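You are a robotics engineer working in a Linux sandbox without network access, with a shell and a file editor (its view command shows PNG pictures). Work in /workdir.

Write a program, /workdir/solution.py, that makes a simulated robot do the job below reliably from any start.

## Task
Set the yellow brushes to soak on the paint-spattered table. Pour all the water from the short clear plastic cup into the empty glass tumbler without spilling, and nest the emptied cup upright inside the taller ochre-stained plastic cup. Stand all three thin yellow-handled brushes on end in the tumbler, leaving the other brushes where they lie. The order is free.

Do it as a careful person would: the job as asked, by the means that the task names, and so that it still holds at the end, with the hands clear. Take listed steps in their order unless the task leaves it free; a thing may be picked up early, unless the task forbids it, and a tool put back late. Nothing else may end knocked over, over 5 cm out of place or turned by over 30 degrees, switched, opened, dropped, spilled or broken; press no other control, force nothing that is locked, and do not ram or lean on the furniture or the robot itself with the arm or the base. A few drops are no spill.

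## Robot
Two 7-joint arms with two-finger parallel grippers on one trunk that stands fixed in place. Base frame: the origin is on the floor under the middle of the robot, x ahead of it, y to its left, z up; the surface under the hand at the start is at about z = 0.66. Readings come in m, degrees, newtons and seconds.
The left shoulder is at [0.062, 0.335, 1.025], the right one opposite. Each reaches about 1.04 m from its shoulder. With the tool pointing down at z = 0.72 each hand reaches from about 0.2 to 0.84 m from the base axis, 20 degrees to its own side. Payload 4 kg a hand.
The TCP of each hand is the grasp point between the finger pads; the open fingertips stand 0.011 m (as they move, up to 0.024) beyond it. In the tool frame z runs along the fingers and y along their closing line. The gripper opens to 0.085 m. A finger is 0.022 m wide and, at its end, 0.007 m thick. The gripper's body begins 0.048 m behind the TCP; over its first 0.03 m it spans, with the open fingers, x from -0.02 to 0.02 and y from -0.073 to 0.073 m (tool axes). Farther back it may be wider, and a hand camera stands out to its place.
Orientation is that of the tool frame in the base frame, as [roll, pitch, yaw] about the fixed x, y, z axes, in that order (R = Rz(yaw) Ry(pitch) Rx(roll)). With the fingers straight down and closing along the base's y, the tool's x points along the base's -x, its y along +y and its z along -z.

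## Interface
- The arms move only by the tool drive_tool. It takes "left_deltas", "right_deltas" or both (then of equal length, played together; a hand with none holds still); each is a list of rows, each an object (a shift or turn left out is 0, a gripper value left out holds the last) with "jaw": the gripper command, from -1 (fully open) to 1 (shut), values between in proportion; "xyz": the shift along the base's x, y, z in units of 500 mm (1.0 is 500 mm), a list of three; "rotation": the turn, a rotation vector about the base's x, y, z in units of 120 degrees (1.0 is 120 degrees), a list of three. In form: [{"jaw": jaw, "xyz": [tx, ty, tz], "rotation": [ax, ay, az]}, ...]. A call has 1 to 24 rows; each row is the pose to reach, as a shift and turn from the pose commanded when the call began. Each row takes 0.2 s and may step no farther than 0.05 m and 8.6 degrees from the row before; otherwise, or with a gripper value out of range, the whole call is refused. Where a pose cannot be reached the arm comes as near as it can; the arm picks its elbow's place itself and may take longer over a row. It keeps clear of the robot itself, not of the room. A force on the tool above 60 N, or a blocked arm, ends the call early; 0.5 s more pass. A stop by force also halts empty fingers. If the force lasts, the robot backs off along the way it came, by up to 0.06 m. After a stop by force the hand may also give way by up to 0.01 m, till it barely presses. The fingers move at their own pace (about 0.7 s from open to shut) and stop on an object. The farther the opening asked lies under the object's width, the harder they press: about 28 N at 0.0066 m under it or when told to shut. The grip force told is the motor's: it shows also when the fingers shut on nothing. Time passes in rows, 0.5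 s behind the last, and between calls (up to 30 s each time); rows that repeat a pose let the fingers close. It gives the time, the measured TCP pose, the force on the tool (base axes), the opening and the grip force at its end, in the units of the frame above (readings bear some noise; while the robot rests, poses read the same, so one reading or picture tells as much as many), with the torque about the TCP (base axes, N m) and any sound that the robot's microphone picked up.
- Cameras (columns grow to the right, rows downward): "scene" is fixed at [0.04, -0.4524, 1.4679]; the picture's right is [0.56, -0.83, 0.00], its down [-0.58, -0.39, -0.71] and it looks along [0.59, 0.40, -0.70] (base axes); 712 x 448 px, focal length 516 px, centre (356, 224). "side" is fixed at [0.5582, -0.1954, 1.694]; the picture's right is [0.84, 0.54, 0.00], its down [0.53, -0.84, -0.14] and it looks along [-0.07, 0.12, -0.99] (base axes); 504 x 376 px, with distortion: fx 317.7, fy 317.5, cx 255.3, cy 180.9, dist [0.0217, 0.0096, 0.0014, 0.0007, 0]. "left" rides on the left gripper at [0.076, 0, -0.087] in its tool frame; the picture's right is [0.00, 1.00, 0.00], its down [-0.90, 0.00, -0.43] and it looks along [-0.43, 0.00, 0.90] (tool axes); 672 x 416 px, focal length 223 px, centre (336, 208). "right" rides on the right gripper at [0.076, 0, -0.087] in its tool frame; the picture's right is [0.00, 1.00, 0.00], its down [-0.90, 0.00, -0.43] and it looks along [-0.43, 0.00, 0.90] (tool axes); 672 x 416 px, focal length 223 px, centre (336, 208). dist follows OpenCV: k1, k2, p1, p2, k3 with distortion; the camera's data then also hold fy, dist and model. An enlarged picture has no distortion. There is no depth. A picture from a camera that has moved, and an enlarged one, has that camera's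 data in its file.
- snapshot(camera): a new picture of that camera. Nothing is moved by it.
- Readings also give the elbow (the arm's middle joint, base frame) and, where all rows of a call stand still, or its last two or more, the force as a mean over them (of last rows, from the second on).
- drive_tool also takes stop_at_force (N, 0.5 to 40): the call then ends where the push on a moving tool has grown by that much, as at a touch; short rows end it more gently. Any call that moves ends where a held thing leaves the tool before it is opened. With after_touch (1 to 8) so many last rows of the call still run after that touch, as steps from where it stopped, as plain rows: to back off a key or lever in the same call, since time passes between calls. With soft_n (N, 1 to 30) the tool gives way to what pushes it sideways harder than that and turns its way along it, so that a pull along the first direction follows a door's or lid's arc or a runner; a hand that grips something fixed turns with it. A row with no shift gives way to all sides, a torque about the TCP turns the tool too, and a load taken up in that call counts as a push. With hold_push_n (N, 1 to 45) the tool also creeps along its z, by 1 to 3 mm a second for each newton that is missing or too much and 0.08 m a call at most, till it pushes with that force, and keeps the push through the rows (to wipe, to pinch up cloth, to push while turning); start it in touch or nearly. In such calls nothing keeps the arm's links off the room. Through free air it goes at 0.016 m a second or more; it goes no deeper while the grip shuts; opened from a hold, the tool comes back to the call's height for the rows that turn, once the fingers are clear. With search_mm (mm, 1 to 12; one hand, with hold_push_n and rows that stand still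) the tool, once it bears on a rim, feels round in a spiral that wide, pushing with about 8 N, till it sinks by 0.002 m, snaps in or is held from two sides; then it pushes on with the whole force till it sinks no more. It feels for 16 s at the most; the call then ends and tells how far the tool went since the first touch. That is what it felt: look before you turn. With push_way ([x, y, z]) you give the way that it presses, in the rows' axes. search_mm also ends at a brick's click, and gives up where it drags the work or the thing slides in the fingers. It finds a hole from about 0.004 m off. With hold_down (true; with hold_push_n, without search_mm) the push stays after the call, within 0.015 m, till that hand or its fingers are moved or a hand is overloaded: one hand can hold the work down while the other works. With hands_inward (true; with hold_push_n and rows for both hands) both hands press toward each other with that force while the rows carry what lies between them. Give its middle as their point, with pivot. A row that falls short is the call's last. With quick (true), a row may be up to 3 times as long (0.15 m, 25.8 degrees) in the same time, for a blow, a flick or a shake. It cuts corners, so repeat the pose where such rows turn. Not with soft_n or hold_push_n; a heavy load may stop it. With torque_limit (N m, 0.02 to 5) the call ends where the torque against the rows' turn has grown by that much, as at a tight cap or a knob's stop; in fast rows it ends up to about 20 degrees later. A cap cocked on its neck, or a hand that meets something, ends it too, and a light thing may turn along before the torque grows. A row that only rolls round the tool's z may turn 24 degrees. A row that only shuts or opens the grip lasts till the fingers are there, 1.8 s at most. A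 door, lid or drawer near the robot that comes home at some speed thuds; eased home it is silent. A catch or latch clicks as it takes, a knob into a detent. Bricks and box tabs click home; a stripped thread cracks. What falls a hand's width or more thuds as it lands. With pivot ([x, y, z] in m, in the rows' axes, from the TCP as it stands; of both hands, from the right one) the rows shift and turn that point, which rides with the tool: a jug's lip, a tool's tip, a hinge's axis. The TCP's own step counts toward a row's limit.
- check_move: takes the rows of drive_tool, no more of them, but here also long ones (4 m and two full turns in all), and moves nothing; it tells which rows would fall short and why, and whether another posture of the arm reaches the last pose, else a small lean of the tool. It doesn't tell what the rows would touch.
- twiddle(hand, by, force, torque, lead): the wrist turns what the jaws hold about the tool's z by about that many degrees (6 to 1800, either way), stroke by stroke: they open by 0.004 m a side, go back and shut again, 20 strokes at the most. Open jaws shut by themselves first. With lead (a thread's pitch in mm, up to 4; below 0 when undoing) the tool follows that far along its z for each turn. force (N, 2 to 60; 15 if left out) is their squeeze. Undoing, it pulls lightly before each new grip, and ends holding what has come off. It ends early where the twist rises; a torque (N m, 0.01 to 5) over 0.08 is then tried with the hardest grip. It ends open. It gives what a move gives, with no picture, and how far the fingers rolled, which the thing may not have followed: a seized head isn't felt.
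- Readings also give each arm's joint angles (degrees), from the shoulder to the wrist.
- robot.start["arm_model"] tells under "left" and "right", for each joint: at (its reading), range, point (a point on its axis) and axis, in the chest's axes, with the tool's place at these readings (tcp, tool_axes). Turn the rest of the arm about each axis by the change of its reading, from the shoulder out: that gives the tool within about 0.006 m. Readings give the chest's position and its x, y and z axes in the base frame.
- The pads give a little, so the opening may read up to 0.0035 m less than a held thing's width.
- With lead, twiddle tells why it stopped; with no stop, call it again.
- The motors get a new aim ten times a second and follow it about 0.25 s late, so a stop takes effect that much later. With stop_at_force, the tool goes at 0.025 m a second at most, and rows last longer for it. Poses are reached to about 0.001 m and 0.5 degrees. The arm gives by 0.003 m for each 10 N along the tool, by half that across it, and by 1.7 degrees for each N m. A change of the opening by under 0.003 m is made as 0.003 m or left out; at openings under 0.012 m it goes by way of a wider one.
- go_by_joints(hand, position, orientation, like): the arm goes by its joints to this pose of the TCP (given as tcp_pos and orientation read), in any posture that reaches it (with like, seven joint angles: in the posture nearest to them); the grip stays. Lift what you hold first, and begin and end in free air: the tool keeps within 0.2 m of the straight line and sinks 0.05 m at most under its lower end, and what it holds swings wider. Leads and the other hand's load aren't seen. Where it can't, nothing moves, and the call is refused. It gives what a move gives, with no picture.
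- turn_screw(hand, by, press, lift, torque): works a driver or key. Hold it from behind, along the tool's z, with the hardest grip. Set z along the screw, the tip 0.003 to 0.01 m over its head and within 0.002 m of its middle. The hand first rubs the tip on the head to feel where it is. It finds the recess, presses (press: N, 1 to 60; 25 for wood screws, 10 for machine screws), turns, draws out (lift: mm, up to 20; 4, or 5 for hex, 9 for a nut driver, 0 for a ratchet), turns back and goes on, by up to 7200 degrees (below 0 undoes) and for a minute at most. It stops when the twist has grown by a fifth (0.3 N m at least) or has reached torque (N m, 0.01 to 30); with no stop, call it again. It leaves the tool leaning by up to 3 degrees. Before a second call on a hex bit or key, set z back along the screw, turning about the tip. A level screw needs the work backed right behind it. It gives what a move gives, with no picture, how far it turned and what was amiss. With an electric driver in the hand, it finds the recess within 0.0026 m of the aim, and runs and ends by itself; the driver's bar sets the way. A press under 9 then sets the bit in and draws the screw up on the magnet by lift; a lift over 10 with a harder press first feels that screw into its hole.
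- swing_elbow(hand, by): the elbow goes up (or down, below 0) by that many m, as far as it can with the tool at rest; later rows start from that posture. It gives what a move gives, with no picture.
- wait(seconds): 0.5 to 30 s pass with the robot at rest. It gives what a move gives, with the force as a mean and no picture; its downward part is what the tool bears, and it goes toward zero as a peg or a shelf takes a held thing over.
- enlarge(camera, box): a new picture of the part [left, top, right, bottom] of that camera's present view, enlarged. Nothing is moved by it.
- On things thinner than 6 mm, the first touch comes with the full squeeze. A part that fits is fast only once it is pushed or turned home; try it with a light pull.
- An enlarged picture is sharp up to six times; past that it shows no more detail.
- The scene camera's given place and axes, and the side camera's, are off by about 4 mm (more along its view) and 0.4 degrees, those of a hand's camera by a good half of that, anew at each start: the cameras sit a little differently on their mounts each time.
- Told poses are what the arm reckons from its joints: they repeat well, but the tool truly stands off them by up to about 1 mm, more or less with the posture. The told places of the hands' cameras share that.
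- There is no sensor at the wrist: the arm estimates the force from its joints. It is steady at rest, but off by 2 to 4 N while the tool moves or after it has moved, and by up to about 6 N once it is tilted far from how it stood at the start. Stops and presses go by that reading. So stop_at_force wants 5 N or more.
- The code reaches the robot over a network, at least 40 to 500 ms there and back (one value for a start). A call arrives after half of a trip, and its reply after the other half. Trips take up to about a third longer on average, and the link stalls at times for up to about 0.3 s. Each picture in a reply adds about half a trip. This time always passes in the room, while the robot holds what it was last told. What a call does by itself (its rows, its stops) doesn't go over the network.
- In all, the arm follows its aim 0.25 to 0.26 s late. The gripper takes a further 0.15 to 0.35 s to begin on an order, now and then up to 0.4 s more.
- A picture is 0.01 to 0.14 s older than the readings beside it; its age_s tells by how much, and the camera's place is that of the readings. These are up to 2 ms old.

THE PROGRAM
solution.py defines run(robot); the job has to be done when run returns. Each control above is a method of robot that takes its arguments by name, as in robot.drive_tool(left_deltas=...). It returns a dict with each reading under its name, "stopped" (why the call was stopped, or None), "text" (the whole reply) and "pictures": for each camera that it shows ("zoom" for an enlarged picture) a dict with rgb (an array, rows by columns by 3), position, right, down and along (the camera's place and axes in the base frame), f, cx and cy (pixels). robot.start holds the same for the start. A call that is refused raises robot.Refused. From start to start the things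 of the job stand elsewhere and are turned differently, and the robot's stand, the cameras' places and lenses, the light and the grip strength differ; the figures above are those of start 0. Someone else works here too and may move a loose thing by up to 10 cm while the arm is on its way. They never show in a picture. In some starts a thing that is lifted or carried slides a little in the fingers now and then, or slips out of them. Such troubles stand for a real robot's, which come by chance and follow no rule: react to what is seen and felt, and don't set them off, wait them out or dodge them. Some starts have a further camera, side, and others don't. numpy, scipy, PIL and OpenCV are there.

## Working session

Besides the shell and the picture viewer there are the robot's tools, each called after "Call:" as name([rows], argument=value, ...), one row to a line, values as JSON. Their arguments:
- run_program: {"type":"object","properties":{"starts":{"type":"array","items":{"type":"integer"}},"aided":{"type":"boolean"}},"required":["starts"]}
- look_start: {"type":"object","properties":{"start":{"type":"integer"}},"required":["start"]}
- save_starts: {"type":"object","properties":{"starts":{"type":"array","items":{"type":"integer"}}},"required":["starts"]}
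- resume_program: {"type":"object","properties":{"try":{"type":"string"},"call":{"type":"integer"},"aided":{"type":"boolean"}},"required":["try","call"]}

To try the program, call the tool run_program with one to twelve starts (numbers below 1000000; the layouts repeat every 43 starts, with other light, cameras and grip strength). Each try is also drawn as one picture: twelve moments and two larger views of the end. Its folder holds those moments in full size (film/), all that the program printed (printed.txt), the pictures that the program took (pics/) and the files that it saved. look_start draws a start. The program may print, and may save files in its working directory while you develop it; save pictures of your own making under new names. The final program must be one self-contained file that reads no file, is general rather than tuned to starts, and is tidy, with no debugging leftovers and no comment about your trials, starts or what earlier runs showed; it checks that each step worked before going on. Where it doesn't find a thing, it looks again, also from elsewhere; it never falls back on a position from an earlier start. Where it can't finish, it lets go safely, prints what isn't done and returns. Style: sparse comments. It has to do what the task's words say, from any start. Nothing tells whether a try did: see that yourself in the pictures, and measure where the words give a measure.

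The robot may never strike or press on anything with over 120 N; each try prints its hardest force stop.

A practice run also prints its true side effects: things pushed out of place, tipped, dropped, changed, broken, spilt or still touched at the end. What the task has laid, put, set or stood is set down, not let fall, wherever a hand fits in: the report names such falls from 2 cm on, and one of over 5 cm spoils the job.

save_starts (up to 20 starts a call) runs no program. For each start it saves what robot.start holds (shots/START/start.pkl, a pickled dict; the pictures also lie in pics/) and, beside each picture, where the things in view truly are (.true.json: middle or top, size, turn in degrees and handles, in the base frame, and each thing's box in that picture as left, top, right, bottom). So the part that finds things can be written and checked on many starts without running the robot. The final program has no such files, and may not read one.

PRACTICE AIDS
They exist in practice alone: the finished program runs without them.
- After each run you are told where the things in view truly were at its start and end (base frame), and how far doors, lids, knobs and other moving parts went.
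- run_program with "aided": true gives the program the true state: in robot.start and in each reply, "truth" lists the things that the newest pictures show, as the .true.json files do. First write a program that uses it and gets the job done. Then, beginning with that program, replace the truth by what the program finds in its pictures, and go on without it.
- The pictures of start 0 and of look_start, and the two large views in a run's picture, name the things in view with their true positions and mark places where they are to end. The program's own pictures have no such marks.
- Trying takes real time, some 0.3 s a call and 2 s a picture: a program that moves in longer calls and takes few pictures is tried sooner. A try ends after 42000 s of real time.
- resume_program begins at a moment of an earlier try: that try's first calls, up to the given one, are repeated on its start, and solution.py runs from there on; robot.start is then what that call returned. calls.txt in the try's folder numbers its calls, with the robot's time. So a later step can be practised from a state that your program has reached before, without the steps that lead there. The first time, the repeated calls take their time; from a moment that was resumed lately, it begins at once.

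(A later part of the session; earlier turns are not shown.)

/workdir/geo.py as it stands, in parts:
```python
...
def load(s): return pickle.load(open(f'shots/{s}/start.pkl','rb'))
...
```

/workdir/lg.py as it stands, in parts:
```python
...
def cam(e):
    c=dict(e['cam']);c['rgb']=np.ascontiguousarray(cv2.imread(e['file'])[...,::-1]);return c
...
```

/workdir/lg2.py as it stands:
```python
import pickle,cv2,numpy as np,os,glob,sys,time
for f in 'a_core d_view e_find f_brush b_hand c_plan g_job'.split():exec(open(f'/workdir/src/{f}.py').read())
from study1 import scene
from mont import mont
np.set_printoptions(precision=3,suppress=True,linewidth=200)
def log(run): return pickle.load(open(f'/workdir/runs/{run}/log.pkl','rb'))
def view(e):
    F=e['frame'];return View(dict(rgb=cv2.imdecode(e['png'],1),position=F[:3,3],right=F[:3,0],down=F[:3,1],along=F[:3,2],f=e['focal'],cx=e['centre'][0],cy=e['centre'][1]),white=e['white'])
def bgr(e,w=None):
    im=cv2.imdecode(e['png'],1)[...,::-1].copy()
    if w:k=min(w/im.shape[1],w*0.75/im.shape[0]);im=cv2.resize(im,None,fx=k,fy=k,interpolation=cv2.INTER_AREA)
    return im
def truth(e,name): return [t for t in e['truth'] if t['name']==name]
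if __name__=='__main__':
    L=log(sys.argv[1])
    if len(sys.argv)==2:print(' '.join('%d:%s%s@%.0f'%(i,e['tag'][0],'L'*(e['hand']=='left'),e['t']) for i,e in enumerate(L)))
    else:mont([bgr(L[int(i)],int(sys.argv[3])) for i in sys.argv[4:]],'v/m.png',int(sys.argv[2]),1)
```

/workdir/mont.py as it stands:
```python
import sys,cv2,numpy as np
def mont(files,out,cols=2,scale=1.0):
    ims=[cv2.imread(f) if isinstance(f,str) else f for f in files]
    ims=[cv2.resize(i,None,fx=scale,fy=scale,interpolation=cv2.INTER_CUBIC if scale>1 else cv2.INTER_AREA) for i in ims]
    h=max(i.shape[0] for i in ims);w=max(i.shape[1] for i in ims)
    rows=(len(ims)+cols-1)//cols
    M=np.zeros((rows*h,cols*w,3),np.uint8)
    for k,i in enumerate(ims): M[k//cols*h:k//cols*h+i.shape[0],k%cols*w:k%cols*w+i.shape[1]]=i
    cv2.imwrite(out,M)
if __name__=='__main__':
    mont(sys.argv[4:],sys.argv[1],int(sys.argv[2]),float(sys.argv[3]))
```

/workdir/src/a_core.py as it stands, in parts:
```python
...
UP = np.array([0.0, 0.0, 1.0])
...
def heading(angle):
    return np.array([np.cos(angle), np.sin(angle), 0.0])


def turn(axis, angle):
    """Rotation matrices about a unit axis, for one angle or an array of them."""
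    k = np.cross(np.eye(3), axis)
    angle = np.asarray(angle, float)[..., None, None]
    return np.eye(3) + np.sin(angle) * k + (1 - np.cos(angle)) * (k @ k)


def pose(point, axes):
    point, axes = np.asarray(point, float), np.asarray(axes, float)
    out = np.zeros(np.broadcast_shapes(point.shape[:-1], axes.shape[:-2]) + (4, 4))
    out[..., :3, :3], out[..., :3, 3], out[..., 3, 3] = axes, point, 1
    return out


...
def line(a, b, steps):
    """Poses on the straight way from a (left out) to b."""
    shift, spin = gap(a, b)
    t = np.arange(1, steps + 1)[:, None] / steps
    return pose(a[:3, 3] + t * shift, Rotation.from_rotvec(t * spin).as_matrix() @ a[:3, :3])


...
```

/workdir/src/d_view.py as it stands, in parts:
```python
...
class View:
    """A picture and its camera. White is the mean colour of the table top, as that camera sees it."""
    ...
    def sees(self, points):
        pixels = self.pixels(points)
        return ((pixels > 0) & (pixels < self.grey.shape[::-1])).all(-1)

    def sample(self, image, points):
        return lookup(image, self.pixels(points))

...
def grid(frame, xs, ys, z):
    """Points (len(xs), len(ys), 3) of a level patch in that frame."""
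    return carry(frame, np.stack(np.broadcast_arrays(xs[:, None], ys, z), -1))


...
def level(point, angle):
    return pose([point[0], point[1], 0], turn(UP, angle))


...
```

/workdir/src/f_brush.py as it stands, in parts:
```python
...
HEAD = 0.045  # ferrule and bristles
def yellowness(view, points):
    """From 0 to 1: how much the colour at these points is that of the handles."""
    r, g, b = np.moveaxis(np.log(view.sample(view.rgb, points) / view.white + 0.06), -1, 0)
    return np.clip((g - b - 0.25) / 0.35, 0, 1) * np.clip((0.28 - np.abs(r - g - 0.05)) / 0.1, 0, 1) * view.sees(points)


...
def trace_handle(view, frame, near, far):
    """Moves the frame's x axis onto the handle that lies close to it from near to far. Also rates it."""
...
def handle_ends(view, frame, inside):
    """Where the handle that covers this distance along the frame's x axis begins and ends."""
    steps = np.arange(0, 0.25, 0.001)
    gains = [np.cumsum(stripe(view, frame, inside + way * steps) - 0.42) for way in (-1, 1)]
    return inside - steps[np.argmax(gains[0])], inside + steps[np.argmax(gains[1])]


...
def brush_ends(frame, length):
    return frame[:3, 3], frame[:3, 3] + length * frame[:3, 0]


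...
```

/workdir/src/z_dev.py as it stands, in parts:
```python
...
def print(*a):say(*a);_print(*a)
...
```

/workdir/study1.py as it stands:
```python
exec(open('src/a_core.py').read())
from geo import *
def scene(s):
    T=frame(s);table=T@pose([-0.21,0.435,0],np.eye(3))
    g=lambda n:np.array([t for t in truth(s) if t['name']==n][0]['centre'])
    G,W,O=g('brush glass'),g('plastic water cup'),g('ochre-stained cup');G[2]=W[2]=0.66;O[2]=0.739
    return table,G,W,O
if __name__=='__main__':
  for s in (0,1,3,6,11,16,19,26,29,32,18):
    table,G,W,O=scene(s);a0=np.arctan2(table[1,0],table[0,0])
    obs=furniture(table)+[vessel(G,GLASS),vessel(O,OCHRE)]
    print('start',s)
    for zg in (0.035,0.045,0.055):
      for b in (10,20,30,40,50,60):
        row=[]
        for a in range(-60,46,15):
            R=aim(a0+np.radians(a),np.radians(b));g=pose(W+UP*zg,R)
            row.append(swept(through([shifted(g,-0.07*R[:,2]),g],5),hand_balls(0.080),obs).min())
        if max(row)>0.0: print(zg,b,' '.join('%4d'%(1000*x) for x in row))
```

View /workdir/v/m.png

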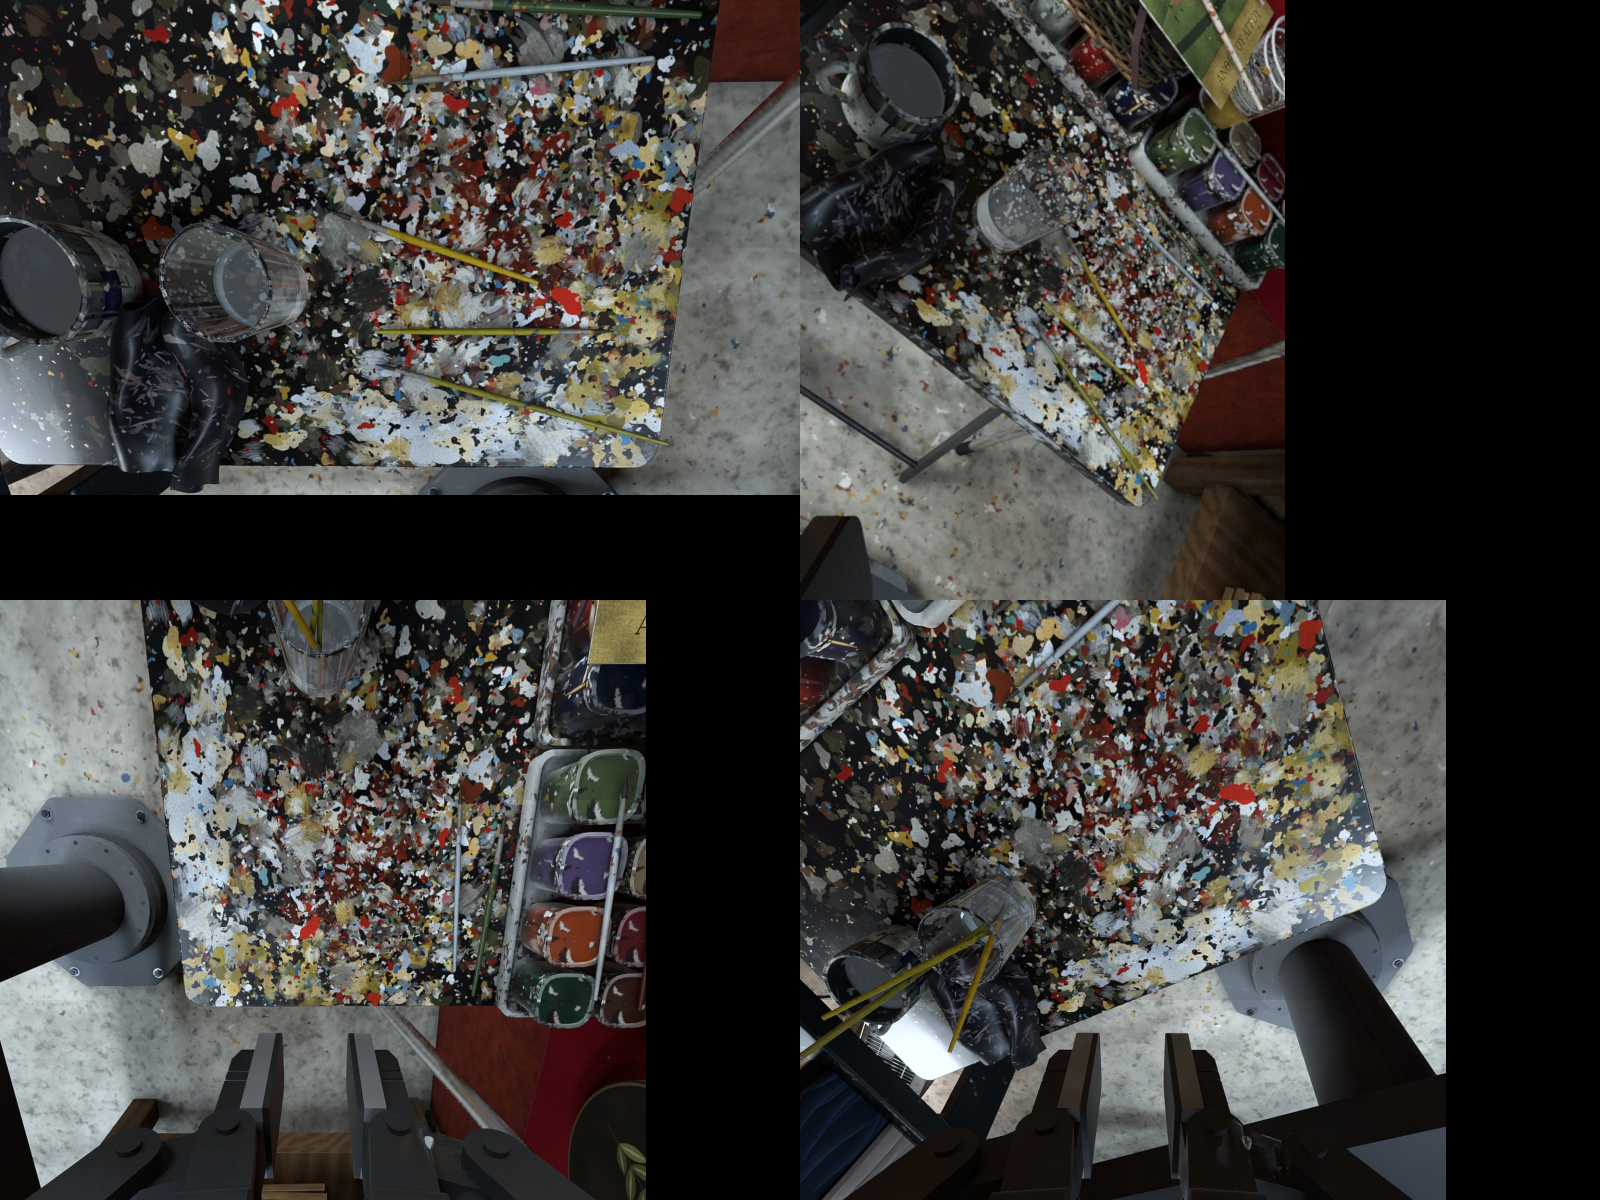

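```bash
cd /workdir && cat lg.py ev.py t11.py | head -120; ls /tmp/mo.pkl; ls runs/011_start2
```

```text
import pickle,glob,json,numpy as np,cv2,os
def log(run):
    L=pickle.load(open(f'runs/{run}/log.pkl','rb'))
    F=[f for f in sorted(glob.glob(f'runs/{run}/pics/*.png'),key=lambda f:int(os.path.basename(f).split('_')[0])) if not os.path.basename(f).startswith('000')]
    assert len(F)==len(L),(len(F),len(L))
    for e,f in zip(L,F): e['file']=f
    return L
def cam(e):
    c=dict(e['cam']);c['rgb']=np.ascontiguousarray(cv2.imread(e['file'])[...,::-1]);return c
def moves(run):
    last={}
    for e in log(run):
        for t in e['truth']:
            if t['name'] in('fine brush','plastic water cup','brush glass','ochre-stained cup'):
                k=(t['name'],t['size'][0] if t['name']=='fine brush' else 0,t.get('id'))
                if t['name']=='fine brush' and t['size'][0] not in(0.26,0.193,0.168):continue
                if k in last and np.linalg.norm(np.array(t['centre'])-last[k][0])>0.004 and abs(t['centre'][2]-last[k][0][2])<0.002 and t['centre'][2]<0.8: print(run,k[:2],'moved between',last[k][1],'and',(e['tag'],e['t']),(np.array(t['centre'])-last[k][0]).round(3),'yaw',last[k][2],t['yaw'])
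                last[k]=(np.array(t['centre']),(e['tag'],e['t']),t['yaw'])
if __name__=='__main__':
    import sys
    for r in sys.argv[1:]:moves(r)
import numpy as np,glob,time,sys,os
for f in os.environ.get('SRC','a_core c_plan d_view e_find f_brush').split():
    if os.path.exists(f'src/{f}.py'):exec(open(f'src/{f}.py').read())
import geo,lg
from study1 import scene
from ev import *
import pickle
MO=pickle.load(open('/tmp/mo.pkl','rb'));ims=[]
def bframe(t):
    d=heading(np.radians(t['yaw']));return pose(np.array(t['centre'])+d*t['size'][0]/2,turn(UP,np.radians(t['yaw'])+np.pi))
for run in sorted(glob.glob('runs/011_*')):
    s=int(run.split('start')[1]);L=lg.log(run[5:]);table,G,W,O=scene(s)
    e=[e for e in L if e['tag']==sys.argv[1]]
    if not e:continue
    e=e[0];v=View(lg.cam(e),MO[s][1])
    v.white=v.sample(v.rgb,grid(table,np.arange(0.02,0.28,0.002),np.arange(-0.28,-0.02,0.002),0.66)).mean((0,1))
    B=[t for t in e['truth'] if t['name']=='fine brush' and t['centre'][2]<0.68]
    DBG.clear();t0=time.time();R=find_brushes(v,table);o=''
    for (F,l),d in zip(R,DBG):
        t=min(B,key=lambda t:np.linalg.norm(t['centre']-(F[:3,3]+l/2*F[:3,0])));D=np.linalg.inv(bframe(t))@F
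        o+=' | %.3f dl%+.0f tip%+.0f,%+.0f a%.1f q%.2f/%.2f/%.2f'%(t['size'][0],1000*(l-t['size'][0]),1000*D[0,3],1000*D[1,3],np.degrees(np.arctan2(D[1,0],D[0,0])),*d)
    print(s,'%.1fs'%(time.time()-t0),o)
    P=grid(table,np.arange(-0.02,0.38,0.001),np.arange(-0.35,0.015,0.001),0.663)
    ims.append(np.repeat((yellowness(v,P)*255).astype(np.uint8)[...,None],3,2))
from mont import mont
mont(ims,'v/m.png',4,1)
/tmp/mo.pkl
calls.txt
film
film.png
log.pkl
pics
printed.txt
say.txt
solution.py
```

```bash
cd /workdir && cat > bd.py <<'E'
# dataset of (view, table, truths) for the brush views
from lg2 import *
import lg
MO=pickle.load(open('/tmp/mo.pkl','rb'))
def bframe(t):
    d=heading(np.radians(t['yaw']));return pose(np.array(t['centre'])+d*t['size'][0]/2,turn(UP,np.radians(t['yaw'])+np.pi))
def yb(e): return [t for t in e['truth'] if t['name']=='fine brush' and t['centre'][2]<0.68 and t['size'][0] in(0.26,0.193,0.168)]
def old(tag):
    for run in sorted(glob.glob('runs/011_*')):
        s=int(run.split('start')[1]);L=lg.log(run[5:]);table,G,W,O=scene(s)
        e=[e for e in L if e['tag']==tag]
        if not e:continue
        e=e[0];v=View(lg.cam(e),MO[s][1])
        v.white=v.sample(v.rgb,grid(table,np.arange(0.02,0.28,0.002),np.arange(-0.28,-0.02,0.002),0.66)).mean((0,1))
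        yield run[5:],v,table,yb(e)
def new(pat='runs/0*'):
    for run in sorted(glob.glob(pat)):
        if int(run[5:8])<12 or run[5:8] in('013','014') or not os.path.exists(run+'/log.pkl'):continue
        L=log(run[5:])
        for i,e in enumerate(L):
            if e['tag'][0]=='survey' and e['hand']=='right' and e['truth']:
                yield run[5:]+':%d'%i,view(e),e['table'],yb(e),view(L[i-1])
if __name__=='__main__':
    print([ (e['tag'],e['cam']['f']) for e in lg.log('011_start2')])
E
python3 bd.py
```

```text
[('sv1', 223.2), ('sv1a', 464.2), ('sv1b', 466.6), ('sv1g', 476.1), ('Lg', 1205.8), ('sv2', 223.2), ('sv2g', 457.4), ('precup', 386.9), ('Lprecup', 1043.2), ('nearcup', 386.9), ('Lnearcup', 1043.2), ('astride', 386.9), ('Lastride', 1043.2), ('grip', 403.7), ('lift1', 403.7), ('lift2', 403.7), ('over', 403.7), ('overg', 223.2), ('Loverg', 1160.6), ('tilt28', 403.7), ('Ltilt', 1160.6), ('tilt56', 403.7), ('tilt84', 403.7), ('tilt112', 403.7), ('Ltilt', 1160.6), ('back', 403.7), ('prenest', 403.7), ('Lprenest', 1573.7), ('above', 403.7), ('in', 403.7), ('nested', 1111.0), ('Lnested', 2110.2), ('bsv', 223.2), ('bsva', 414.5), ('prebrush', 223.2), ('lowbrush', 223.2), ('bgrip', 223.2), ('blift', 223.2), ('babove', 223.2), ('Lbabove', 546.2), ('bin', 223.2), ('Lbin', 698.1), ('Lstood', 668.0), ('stood', 223.2), ('bsv', 223.2), ('bsva', 450.7), ('prebrush', 223.2), ('lowbrush', 223.2), ('bgrip', 223.2), ('blift', 223.2), ('babove', 223.2), ('Lbabove', 546.2), ('bin', 223.2), ('Lbin', 698.1), ('Lstood', 668.0), ('stood', 223.2), ('bsv', 223.2), ('bsva', 459.6), ('prebrush', 223.2), ('lowbrush', 223.2), ('bgrip', 223.2), ('blift', 223.2), ('babove', 223.2), ('Lbabove', 546.2), ('bin', 223.2), ('Lbin', 698.1), ('Lstood', 668.0), ('stood', 223.2), ('end', 223.2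), ('endz', 499.2)]
```

```bash
cd /workdir && cat > t16.py <<'E'
from bd import *
ims=[]
def strip(v,t):
    F=bframe(t);l=t['size'][0]
    P=grid(F,np.arange(-0.02,0.30,0.00025),np.arange(-0.008,0.008,0.00025),0)
    im=v.sample(v.rgb,P).swapaxes(0,1)[...,::-1].clip(0,255).astype(np.uint8).copy()
    for x in(0,l):cv2.line(im,(int((x+0.02)*4000),0),(int((x+0.02)*4000),10),(255,0,255),2)
    im[-2:]=255
    return im
seen=set()
for r,v,T,B,w in new():
    if r.split(':')[0] in seen:continue
    seen.add(r.split(':')[0])
    for t in B:ims+=[strip(v,t),strip(w,t)]
cv2.imwrite('v/m.png',np.vstack(ims))
E
python3 t16.py
```

```text
(no output)
```

View /workdir/v/m.png

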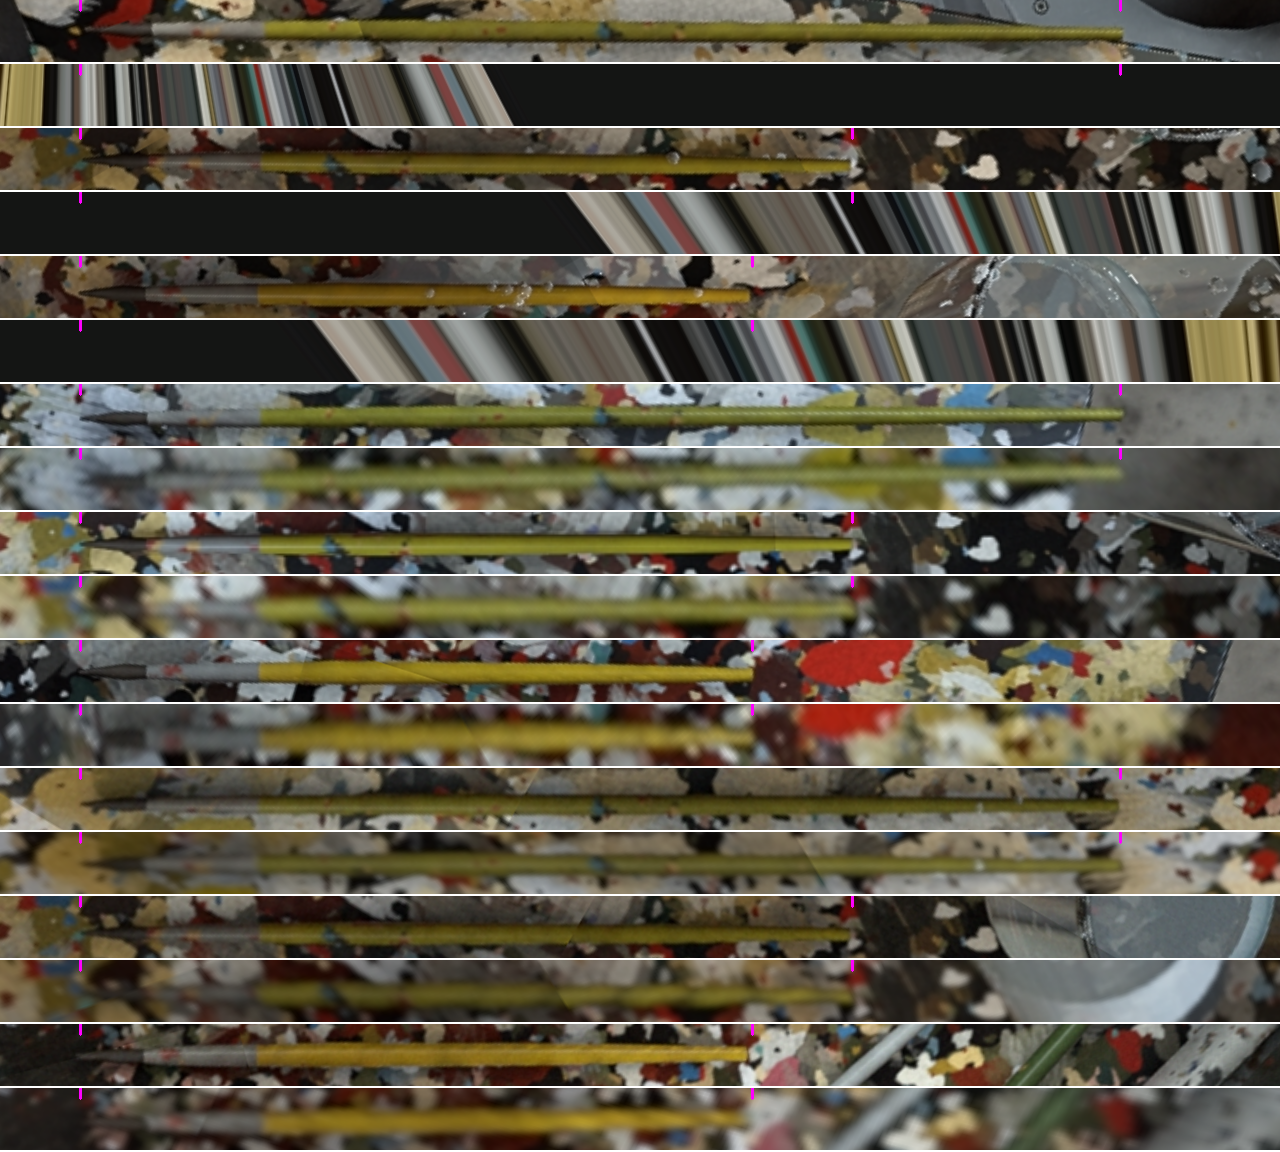

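```bash
cd /workdir && cat > t17.py <<'E'
from bd import *
def col(v,F,a,b,w=0.0007):
    return np.log(v.sample(v.rgb,grid(F,np.arange(a,b,0.001),np.array([-w,0,w]),0)).mean(1)/v.white+0.06)
D=[(r,v,T,B) for r,v,T,B in old('bsva')]+[x[:4] for x in new()]
pickle.dump(D,open('/tmp/bd.pkl','wb')) if 0 else 0
for r,v,T,B in D:
    for t in B:
        F=bframe(t);l=t['size'][0]
        F,_=trace_handle(v,F,HEAD,l)
        h=np.median(col(v,F,0.048,0.075),0);hb=h[:2].mean()
        f=np.median(col(v,F,0.02,0.042),0);b=np.median(col(v,F,0.005,0.015),0)
        y=yellowness(v,grid(F,np.r_[np.arange(0.047,0.067,0.001),np.arange(l-0.022,l-0.002,0.001)][:40],np.arange(-0.004,0.0041,0.00025),0))
        w=np.median(y.reshape(2,20,-1),1).sum(1)*0.25
        print(r,l,'h %.2f'%hb,'f',f-hb,'b',b-hb,'w',w)
E
python3 t17.py
```

```text
011_start10 0.26 h -0.10 f [-0.015  0.077  0.177] b [-0.129 -0.102 -0.257] w [0.764 0.523]
011_start10 0.193 h 0.05 f [-0.169 -0.13  -0.073] b [-0.917 -0.902 -0.949] w [4.324 2.145]
011_start10 0.168 h 0.26 f [-0.267 -0.225 -0.151] b [-0.898 -0.98  -0.96 ] w [5.797 3.33 ]
011_start11 0.26 h -0.33 f [-0.054 -0.006 -0.018] b [-0.208 -0.126 -0.023] w [3.815 0.   ]
011_start11 0.193 h 0.06 f [-0.059 -0.051 -0.011] b [-0.584 -0.665 -0.949] w [5.154 3.934]
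011_start11 0.168 h 0.51 f [-0.274 -0.193 -0.083] b [-0.866 -0.852 -0.78 ] w [5.773 4.346]
011_start12 0.26 h -0.13 f [-0.226 -0.238 -0.192] b [-0.744 -0.838 -0.895] w [4.444 2.932]
011_start12 0.193 h -0.02 f [-0.228 -0.233 -0.175] b [-0.916 -1.002 -1.025] w [5.589 3.448]
011_start12 0.168 h 0.14 f [-0.381 -0.372 -0.285] b [-0.935 -1.205 -1.276] w [5.43  3.219]
011_start2 0.26 h 0.06 f [-0.048  0.001  0.075] b [-1.122 -1.187 -1.114] w [7.821 0.553]
011_start2 0.193 h -0.02 f [-0.096 -0.074 -0.043] b [-0.648 -0.709 -0.91 ] w [4.984 3.401]
011_start2 0.168 h 0.14 f [-0.276 -0.235 -0.126] b [-0.707 -0.685 -0.642] w [6.09  5.417]
011_start28 0.26 h -0.05 f [-0.058 -0.     0.08 ] b [-0.608 -0.606 -0.765] w [1.706 0.386]
011_start28 0.193 h 0.24 f [-0.181 -0.099 -0.03 ] b [-0.813 -0.862 -0.948] w [5.09  4.703]
011_start28 0.168 h 0.35 f [-0.282 -0.201 -0.106] b [-0.782 -0.926 -0.958] w [6.828 4.754]
011_start3 0.26 h -0.26 f [0.503 0.576 0.72 ] b [0.695 0.81  0.95 ] w [0.    2.351]
011_start3 0.193 h -0.27 f [-0.105 -0.211 -0.192] b [-0.137 -0.143 -0.295] w [5.162 3.525]
011_start3 0.168 h 0.14 f [-0.325 -0.268 -0.195] b [-0.694 -0.783 -0.913] w [6.25  3.928]
011_start4 0.26 h -0.04 f [-0.1   -0.052  0.017] b [-0.563 -0.522 -0.625] w [2.116 0.   ]
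011_start4 0.193 h 0.03 f [-0.148 -0.092 -0.027] b [-0.808 -0.823 -0.806] w [3.651 2.353]
011_start4 0.168 h 0.12 f [-0.353 -0.297 -0.214] b [-0.674 -0.755 -0.727] w [6.22  3.814]
011_start5 0.26 h -0.23 f [-0.013  0.033  0.101] b [-0.545 -0.539 -0.473] w [4.269 3.273]
011_start5 0.193 h 0.04 f [-0.132 -0.074 -0.028] b [-0.866 -0.901 -0.825] w [4.768 5.083]
011_start5 0.168 h 0.41 f [-0.254 -0.201 -0.104] b [-0.757 -0.789 -0.801] w [6.378 3.49 ]
011_start6 0.26 h -0.08 f [0.134 0.209 0.249] b [-0.215 -0.25  -0.147] w [3.603 2.537]
011_start6 0.193 h -0.09 f [-0.301 -0.249 -0.162] b [-0.678 -0.739 -0.987] w [5.812 4.971]
011_start6 0.168 h 0.26 f [-0.292 -0.247 -0.159] b [-0.847 -0.897 -0.94 ] w [6.776 3.281]
011_start7 0.26 h -0.32 f [-0.184 -0.157 -0.118] b [-0.301 -0.349 -0.458] w [3.383 1.989]
011_start7 0.193 h 0.17 f [0.017 0.078 0.124] b [-0.746 -0.764 -0.767] w [5.674 5.518]
011_start7 0.168 h 0.36 f [-0.388 -0.362 -0.267] b [-1.35  -1.457 -1.476] w [5.816 5.13 ]
011_start9 0.26 h -0.17 f [-0.043  0.007  0.062] b [-0.637 -0.717 -1.017] w [3.422 0.   ]
011_start9 0.193 h -0.18 f [-0.213 -0.265 -0.224] b [-0.408 -0.521 -0.879] w [5.439 3.687]
011_start9 0.168 h 0.45 f [-0.209 -0.118  0.007] b [-0.805 -0.878 -0.821] w [6.474 3.644]
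012_start3:48 0.26 h 0.32 f [-0.039  0.057  0.167] b [-0.69  -0.72  -0.652] w [5.126 2.235]
012_start3:48 0.193 h -0.17 f [-0.204 -0.212 -0.153] b [-1.048 -1.078 -1.173] w [5.023 3.352]
012_start3:48 0.168 h 0.10 f [-0.33  -0.274 -0.182] b [-0.928 -1.105 -1.067] w [5.632 3.643]
012_start3:53 0.193 h -0.31 f [-0.176 -0.217 -0.168] b [-0.716 -0.733 -0.866] w [4.971 3.371]
012_start3:53 0.168 h 0.27 f [-0.352 -0.254 -0.151] b [-1.018 -1.047 -0.985] w [5.696 3.477]
012_start3:58 0.168 h 0.26 f [-0.335 -0.238 -0.145] b [-1.042 -1.054 -0.998] w [5.596 3.587]
015_start21:33 0.26 h 0.17 f [-0.034  0.017  0.104] b [-0.671 -0.642 -0.564] w [5.154 2.175]
015_start21:33 0.193 h 0.01 f [-0.215 -0.202 -0.108] b [-0.584 -0.651 -0.853] w [5.029 3.515]
015_start21:33 0.168 h 0.31 f [-0.233 -0.154 -0.049] b [-0.866 -0.883 -0.865] w [5.219 4.233]
015_start21:39 0.193 h 0.03 f [-0.19  -0.149 -0.062] b [-0.669 -0.655 -0.807] w [5.127 3.534]
015_start21:39 0.168 h 0.37 f [-0.324 -0.255 -0.152] b [-0.925 -0.935 -0.909] w [5.205 4.341]
015_start21:45 0.168 h 0.30 f [-0.291 -0.224 -0.114] b [-0.912 -0.925 -0.911] w [5.183 4.377]
015_start8:33 0.26 h -0.23 f [-0.172 -0.119 -0.058] b [-0.564 -0.576 -0.814] w [2.996 2.554]
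015_start8:33 0.193 h -0.13 f [-0.221 -0.234 -0.18 ] b [-0.741 -0.803 -0.965] w [5.057 3.428]
015_start8:33 0.168 h 0.24 f [-0.28  -0.236 -0.127] b [-0.753 -0.821 -0.736] w [5.751 3.796]
015_start8:38 0.26 h -0.45 f [-0.108 -0.096 -0.131] b [0.62  0.798 0.966] w [4.909 2.533]
015_start8:38 0.193 h -0.15 f [-0.17  -0.163 -0.114] b [-0.835 -0.864 -1.009] w [5.526 3.569]
015_start8:38 0.168 h 0.30 f [-0.252 -0.183 -0.057] b [-0.839 -0.826 -0.723] w [5.883 3.974]
015_start8:44 0.193 h -0.02 f [-0.209 -0.253 -0.214] b [-0.818 -0.884 -0.985] w [5.036 3.668]
015_start8:44 0.168 h 0.37 f [-0.257 -0.164 -0.035] b [-0.776 -0.723 -0.604] w [5.953 4.129]
015_start8:50 0.168 h 0.32 f [-0.195 -0.109  0.011] b [-0.782 -0.749 -0.663] w [5.835 4.431]
```

```bash
cd /workdir && cat > t18.py <<'E'
from bd import *
def tint(view,points): return np.log(view.sample(view.rgb,points)/view.white+0.06)
def head(view,frame):
    """frame at the handle's end, x pointing out of it"""
    colour=tint(view,grid(frame,np.arange(-0.025,0.04,0.001),np.array([-0.0007,0,0.0007]),0)).mean(1)
    colour=colour-np.median(colour[:22,:2])
    ferrule,bristles=colour[27:51],colour[55:64]
    a=np.minimum(np.abs(ferrule-(-0.2,-0.15,-0.08)).mean(1),0.5).mean()
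    b=np.minimum(np.abs(bristles+0.8).mean(1),0.7).mean()
    c=np.minimum(np.abs(ferrule[3:]-ferrule[:-3]).mean(1),0.3).mean()
    d=np.minimum((ferrule-(-0.2,-0.15,-0.08)).std(1),0.2).mean()
    return a,b,c,d
D=[(r,v,T,B) for r,v,T,B in old('bsva')]+[x[:4] for x in new()]
rng=np.random.default_rng(0);P=[];N=[];W=[]
for r,v,T,B in D:
    for t in B:
        F=bframe(t);l=t['size'][0]
        F,q=trace_handle(v,F,HEAD,l)
        if q<0.5 or not v.sees(np.array(brush_ends(F,l))).all():print('skip',r,l,round(q,2));continue
        n,f=handle_ends(v,F,0.1)
        p=head(v,F@level((n,0),np.pi));w=head(v,F@level((f,0),0));P.append(p);W.append(w)
        print(r,l,'q%.2f n%+.0f f%+.0f'%(q,1000*(n-HEAD),1000*(f-l)),np.array(p),np.array(w))
        hb=np.median(tint(v,grid(F,np.arange(l-0.025,l-0.003,0.001),np.zeros(1),0))[...,:2])
        for k in range(100):
            G=T@pose([rng.uniform(-0.03,0.35),rng.uniform(-0.3,0.03),0.663],turn(UP,rng.uniform(0,6.3)))
            pts=grid(G,np.arange(-0.025,0.04,0.001),np.array([-0.0007,0,0.0007]),0)
            if not v.sees(pts).all():continue
            colour=tint(v,pts).mean(1)-hb
            ferrule,bristles=colour[27:51],colour[55:64]
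            N.append((len(P)-1,np.minimum(np.abs(ferrule-(-0.2,-0.15,-0.08)).mean(1),0.5).mean(),np.minimum(np.abs(bristles+0.8).mean(1),0.7).mean(),np.minimum(np.abs(ferrule[3:]-ferrule[:-3]).mean(1),0.3).mean(),np.minimum((ferrule-(-0.2,-0.15,-0.08)).std(1),0.2).mean()))
P,W,N=map(np.array,(P,W,N));i=N[:,0].astype(int);N=N[:,1:]
for w in([0,0,1,1],[1,0,0,0],[1,.5,0,0],[1,.5,1,1],[1,.3,1,1],[1,.5,2,2],[1,.5,1,3],[1,1,2,2]):
    print(w,'wrong end',(P@w>W@w).sum(),'min margin %.2f'%(W@w-P@w).min(),'random beats %.4f'%(N@w<(P@w)[i]).mean())
E
python3 t18.py
```

```text
011_start10 0.26 q0.59 n+26 f-43 [0.227 0.7   0.057 0.185] [0.181 0.567 0.129 0.17 ]
011_start10 0.193 q0.89 n+0 f-2 [0.072 0.095 0.105 0.031] [0.218 0.678 0.226 0.078]
011_start10 0.168 q0.97 n+1 f+0 [0.113 0.134 0.073 0.043] [0.28  0.346 0.212 0.046]
skip 011_start11 0.26 0.76
011_start11 0.193 q0.95 n+1 f-1 [0.115 0.248 0.058 0.044] [0.493 0.152 0.163 0.104]
011_start11 0.168 q0.98 n+1 f+1 [0.057 0.054 0.062 0.04 ] [0.436 0.7   0.209 0.078]
011_start12 0.26 q0.97 n-1 f-2 [0.091 0.222 0.032 0.045] [0.478 0.617 0.181 0.058]
011_start12 0.193 q0.97 n-1 f-2 [0.093 0.284 0.052 0.04 ] [0.444 0.185 0.182 0.048]
011_start12 0.168 q0.96 n+1 f+0 [0.24  0.348 0.08  0.05 ] [0.381 0.428 0.267 0.113]
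011_start2 0.26 q0.77 n+1 f-22 [0.15  0.302 0.092 0.03 ] [0.231 0.7   0.098 0.149]
011_start2 0.193 q0.91 n+1 f-3 [0.072 0.116 0.105 0.033] [0.442 0.531 0.185 0.109]
011_start2 0.168 q0.98 n+1 f+1 [0.097 0.171 0.071 0.038] [0.161 0.153 0.161 0.111]
011_start28 0.26 q0.62 n+0 f-45 [0.148 0.25  0.053 0.02 ] [0.183 0.656 0.056 0.143]
011_start28 0.193 q0.95 n-1 f-1 [0.045 0.094 0.058 0.032] [0.427 0.317 0.179 0.091]
011_start28 0.168 q0.98 n+0 f-2 [0.052 0.131 0.036 0.033] [0.244 0.219 0.185 0.131]
skip 011_start3 0.26 0.46
011_start3 0.193 q0.94 n+3 f+1 [0.124 0.428 0.131 0.08 ] [0.494 0.185 0.172 0.082]
011_start3 0.168 q0.97 n+3 f+2 [0.172 0.172 0.099 0.04 ] [0.215 0.487 0.148 0.137]
skip 011_start4 0.26 0.78
011_start4 0.193 q0.89 n+0 f-2 [0.098 0.137 0.088 0.047] [0.245 0.673 0.17  0.143]
011_start4 0.168 q0.97 n+2 f+0 [0.156 0.099 0.054 0.031] [0.188 0.48  0.134 0.134]
011_start5 0.26 q0.93 n+1 f-1 [0.186 0.211 0.101 0.05 ] [0.432 0.697 0.147 0.099]
011_start5 0.193 q0.94 n+1 f-1 [0.09  0.084 0.114 0.032] [0.368 0.475 0.128 0.133]
011_start5 0.168 q0.95 n+1 f-1 [0.095 0.118 0.104 0.048] [0.371 0.31  0.264 0.106]
skip 011_start6 0.26 0.94
011_start6 0.193 q0.98 n+0 f+0 [0.123 0.219 0.112 0.024] [0.41  0.482 0.229 0.082]
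011_start6 0.168 q0.95 n+1 f+0 [0.158 0.164 0.088 0.041] [0.297 0.296 0.212 0.056]
011_start7 0.26 q0.91 n+0 f-1 [0.109 0.304 0.107 0.039] [0.444 0.619 0.171 0.046]
011_start7 0.193 q0.95 n+1 f+0 [0.216 0.146 0.089 0.042] [0.347 0.535 0.156 0.105]
011_start7 0.168 q0.99 n+0 f+1 [0.246 0.642 0.121 0.059] [0.414 0.417 0.263 0.156]
skip 011_start9 0.26 0.74
011_start9 0.193 q0.96 n-1 f-3 [0.111 0.326 0.087 0.082] [0.473 0.678 0.165 0.119]
011_start9 0.168 q0.94 n+1 f+0 [0.077 0.085 0.077 0.051] [0.474 0.354 0.16  0.121]
012_start3:48 0.26 q0.94 n+2 f-1 [0.215 0.182 0.074 0.046] [0.329 0.535 0.038 0.144]
012_start3:48 0.193 q0.94 n+1 f-1 [0.07  0.35  0.077 0.042] [0.416 0.676 0.195 0.096]
012_start3:48 0.168 q0.94 n+0 f-1 [0.139 0.311 0.067 0.026] [0.178 0.373 0.161 0.062]
012_start3:53 0.193 q0.94 n+1 f-1 [0.087 0.316 0.067 0.069] [0.428 0.626 0.186 0.097]
012_start3:53 0.168 q0.94 n+0 f-1 [0.126 0.296 0.044 0.03 ] [0.189 0.428 0.177 0.074]
012_start3:58 0.168 q0.93 n+1 f-1 [0.103 0.324 0.052 0.03 ] [0.204 0.414 0.174 0.078]
015_start21:33 0.26 q0.82 n+1 f-1 [0.186 0.185 0.041 0.027] [0.212 0.7   0.08  0.013]
015_start21:33 0.193 q0.96 n+1 f-1 [0.078 0.314 0.056 0.033] [0.466 0.534 0.159 0.081]
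015_start21:33 0.168 q1.00 n+0 f+0 [0.071 0.062 0.072 0.052] [0.5   0.575 0.122 0.198]
015_start21:39 0.193 q0.97 n+0 f-1 [0.046 0.28  0.06  0.033] [0.476 0.63  0.159 0.074]
015_start21:39 0.168 q0.99 n+1 f+0 [0.134 0.104 0.064 0.056] [0.5   0.554 0.112 0.198]
015_start21:45 0.168 q0.99 n+0 f+0 [0.117 0.121 0.076 0.056] [0.5   0.551 0.117 0.198]
015_start8:33 0.26 q0.94 n+0 f-1 [0.067 0.17  0.04  0.02 ] [0.452 0.606 0.167 0.052]
015_start8:33 0.193 q0.95 n+1 f-1 [0.09  0.251 0.057 0.043] [0.467 0.588 0.175 0.111]
015_start8:33 0.168 q0.98 n+0 f-2 [0.092 0.171 0.07  0.027] [0.242 0.598 0.212 0.072]
015_start8:38 0.26 q0.92 n+1 f+0 [0.126 0.7   0.073 0.065] [0.414 0.231 0.138 0.075]
015_start8:38 0.193 q0.95 n+1 f-1 [0.052 0.264 0.049 0.043] [0.483 0.625 0.165 0.084]
015_start8:38 0.168 q0.98 n+0 f-2 [0.06  0.07  0.045 0.042] [0.234 0.597 0.193 0.068]
015_start8:44 0.193 q0.95 n+1 f-1 [0.089 0.245 0.077 0.043] [0.461 0.597 0.16  0.11 ]
015_start8:44 0.168 q0.98 n+0 f-2 [0.069 0.097 0.057 0.06 ] [0.21  0.57  0.2   0.059]
015_start8:50 0.168 q0.98 n+0 f-2 [0.082 0.072 0.067 0.058] [0.209 0.564 0.182 0.058]
[0, 0, 1, 1] wrong end 0 min margin 0.02 random beats 0.0729
[1, 0, 0, 0] wrong end 1 min margin -0.05 random beats 0.0171
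[1, 0.5, 0, 0] wrong end 1 min margin -0.11 random beats 0.0126
[1, 0.5, 1, 1] wrong end 1 min margin -0.05 random beats 0.0068
[1, 0.3, 1, 1] wrong end 1 min margin -0.03 random beats 0.0068
[1, 0.5, 2, 2] wrong end 0 min margin 0.00 random beats 0.0094
[1, 0.5, 1, 3] wrong end 1 min margin -0.08 random beats 0.0193
[1, 1, 2, 2] wrong end 2 min margin -0.06 random beats 0.0130
```

```bash
cd /workdir && cat > t16.py <<'E'
from bd import *
ims=[]
def strip(v,t):
    F=bframe(t);l=t['size'][0];F,_=trace_handle(v,F,HEAD,l)
    P=grid(F,np.arange(-0.02,0.30,0.00025),np.arange(-0.005,0.005,0.00025),0)
    im=v.sample(v.rgb,P).swapaxes(0,1)[...,::-1].clip(0,255).astype(np.uint8).copy()
    y=np.repeat((yellowness(v,P).T*255).astype(np.uint8)[...,None],3,2)
    for x in(0,l):cv2.line(im,(int((x+0.02)*4000),0),(int((x+0.02)*4000),10),(255,0,255),2)
    y[-2:]=(0,0,255)
    c=np.log(v.sample(v.rgb,grid(F,np.arange(0.05,0.25,0.001),np.array([-0.0007,0,0.0007]),0)).mean(1)/v.white+0.06)
    c=np.median(c.reshape(5,40,3),1);print(v.white.round(),'g-b',c[:,1]-c[:,2],'r-g',c[:,0]-c[:,1])
    return np.vstack([im,y])
for r,v,T,B in list(old('bsva'))+[x[:4] for x in new()]:
    for t in B:
        if t['size'][0]==0.26:print(r,end=' ');ims.append(strip(v,t))
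cv2.imwrite('v/m.png',np.vstack(ims))
E
python3 t16.py
```

```text
011_start10 [84. 74. 64.] g-b [0.415 0.531 0.566 0.637 0.334] r-g [-0.028 -0.034 -0.017 -0.023 -0.045]
011_start11 [78. 65. 49.] g-b [ 0.872  0.835  0.767  0.928 -0.135] r-g [-0.007  0.007  0.037  0.001 -0.11 ]
011_start12 [87. 77. 65.] g-b [0.931 0.893 0.826 0.935 0.853] r-g [-0.02  -0.017 -0.019 -0.052 -0.048]
011_start2 [90. 78. 63.] g-b [0.741 0.56  0.584 0.644 0.504] r-g [-0.048 -0.058 -0.045 -0.047 -0.053]
011_start28 [81. 70. 58.] g-b [0.586 0.576 0.62  0.59  0.228] r-g [-0.051 -0.041 -0.04  -0.042 -0.071]
011_start3 [74. 64. 52.] g-b [-0.049 -0.14   0.507  0.86   0.812] r-g [-0.064 -0.135 -0.044 -0.055 -0.068]
011_start4 [92. 78. 63.] g-b [0.62  0.642 0.73  0.746 0.576] r-g [-0.044 -0.042 -0.031 -0.041 -0.058]
011_start5 [106.  89.  69.] g-b [0.839 0.781 0.827 0.873 0.782] r-g [-0.009 -0.002 -0.005 -0.007 -0.029]
011_start6 [81. 65. 53.] g-b [0.776 0.735 0.787 0.892 0.745] r-g [-0.033 -0.047 -0.029 -0.032 -0.057]
011_start7 [74. 61. 50.] g-b [0.879 0.855 0.804 0.855 0.688] r-g [-0.012 -0.01   0.01  -0.031 -0.048]
011_start9 [74. 64. 51.] g-b [0.83  0.794 0.914 0.93  0.03 ] r-g [-0.03  -0.019 -0.02  -0.028 -0.031]
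012_start3:48 [99. 84. 68.] g-b [0.811 0.745 0.736 0.775 0.682] r-g [-0.041 -0.073 -0.059 -0.081 -0.095]
015_start21:33 [101.  98.  89.] g-b [0.776 0.643 0.527 0.522 0.521] r-g [-0.053 -0.063 -0.064 -0.066 -0.074]
015_start8:33 [94. 83. 67.] g-b [0.845 0.836 0.822 0.902 0.818] r-g [-0.012 -0.015 -0.019 -0.033 -0.061]
015_start8:38 [94. 83. 67.] g-b [1.048 0.878 0.786 0.817 0.782] r-g [ 0.026 -0.016  0.003 -0.018 -0.014]
```

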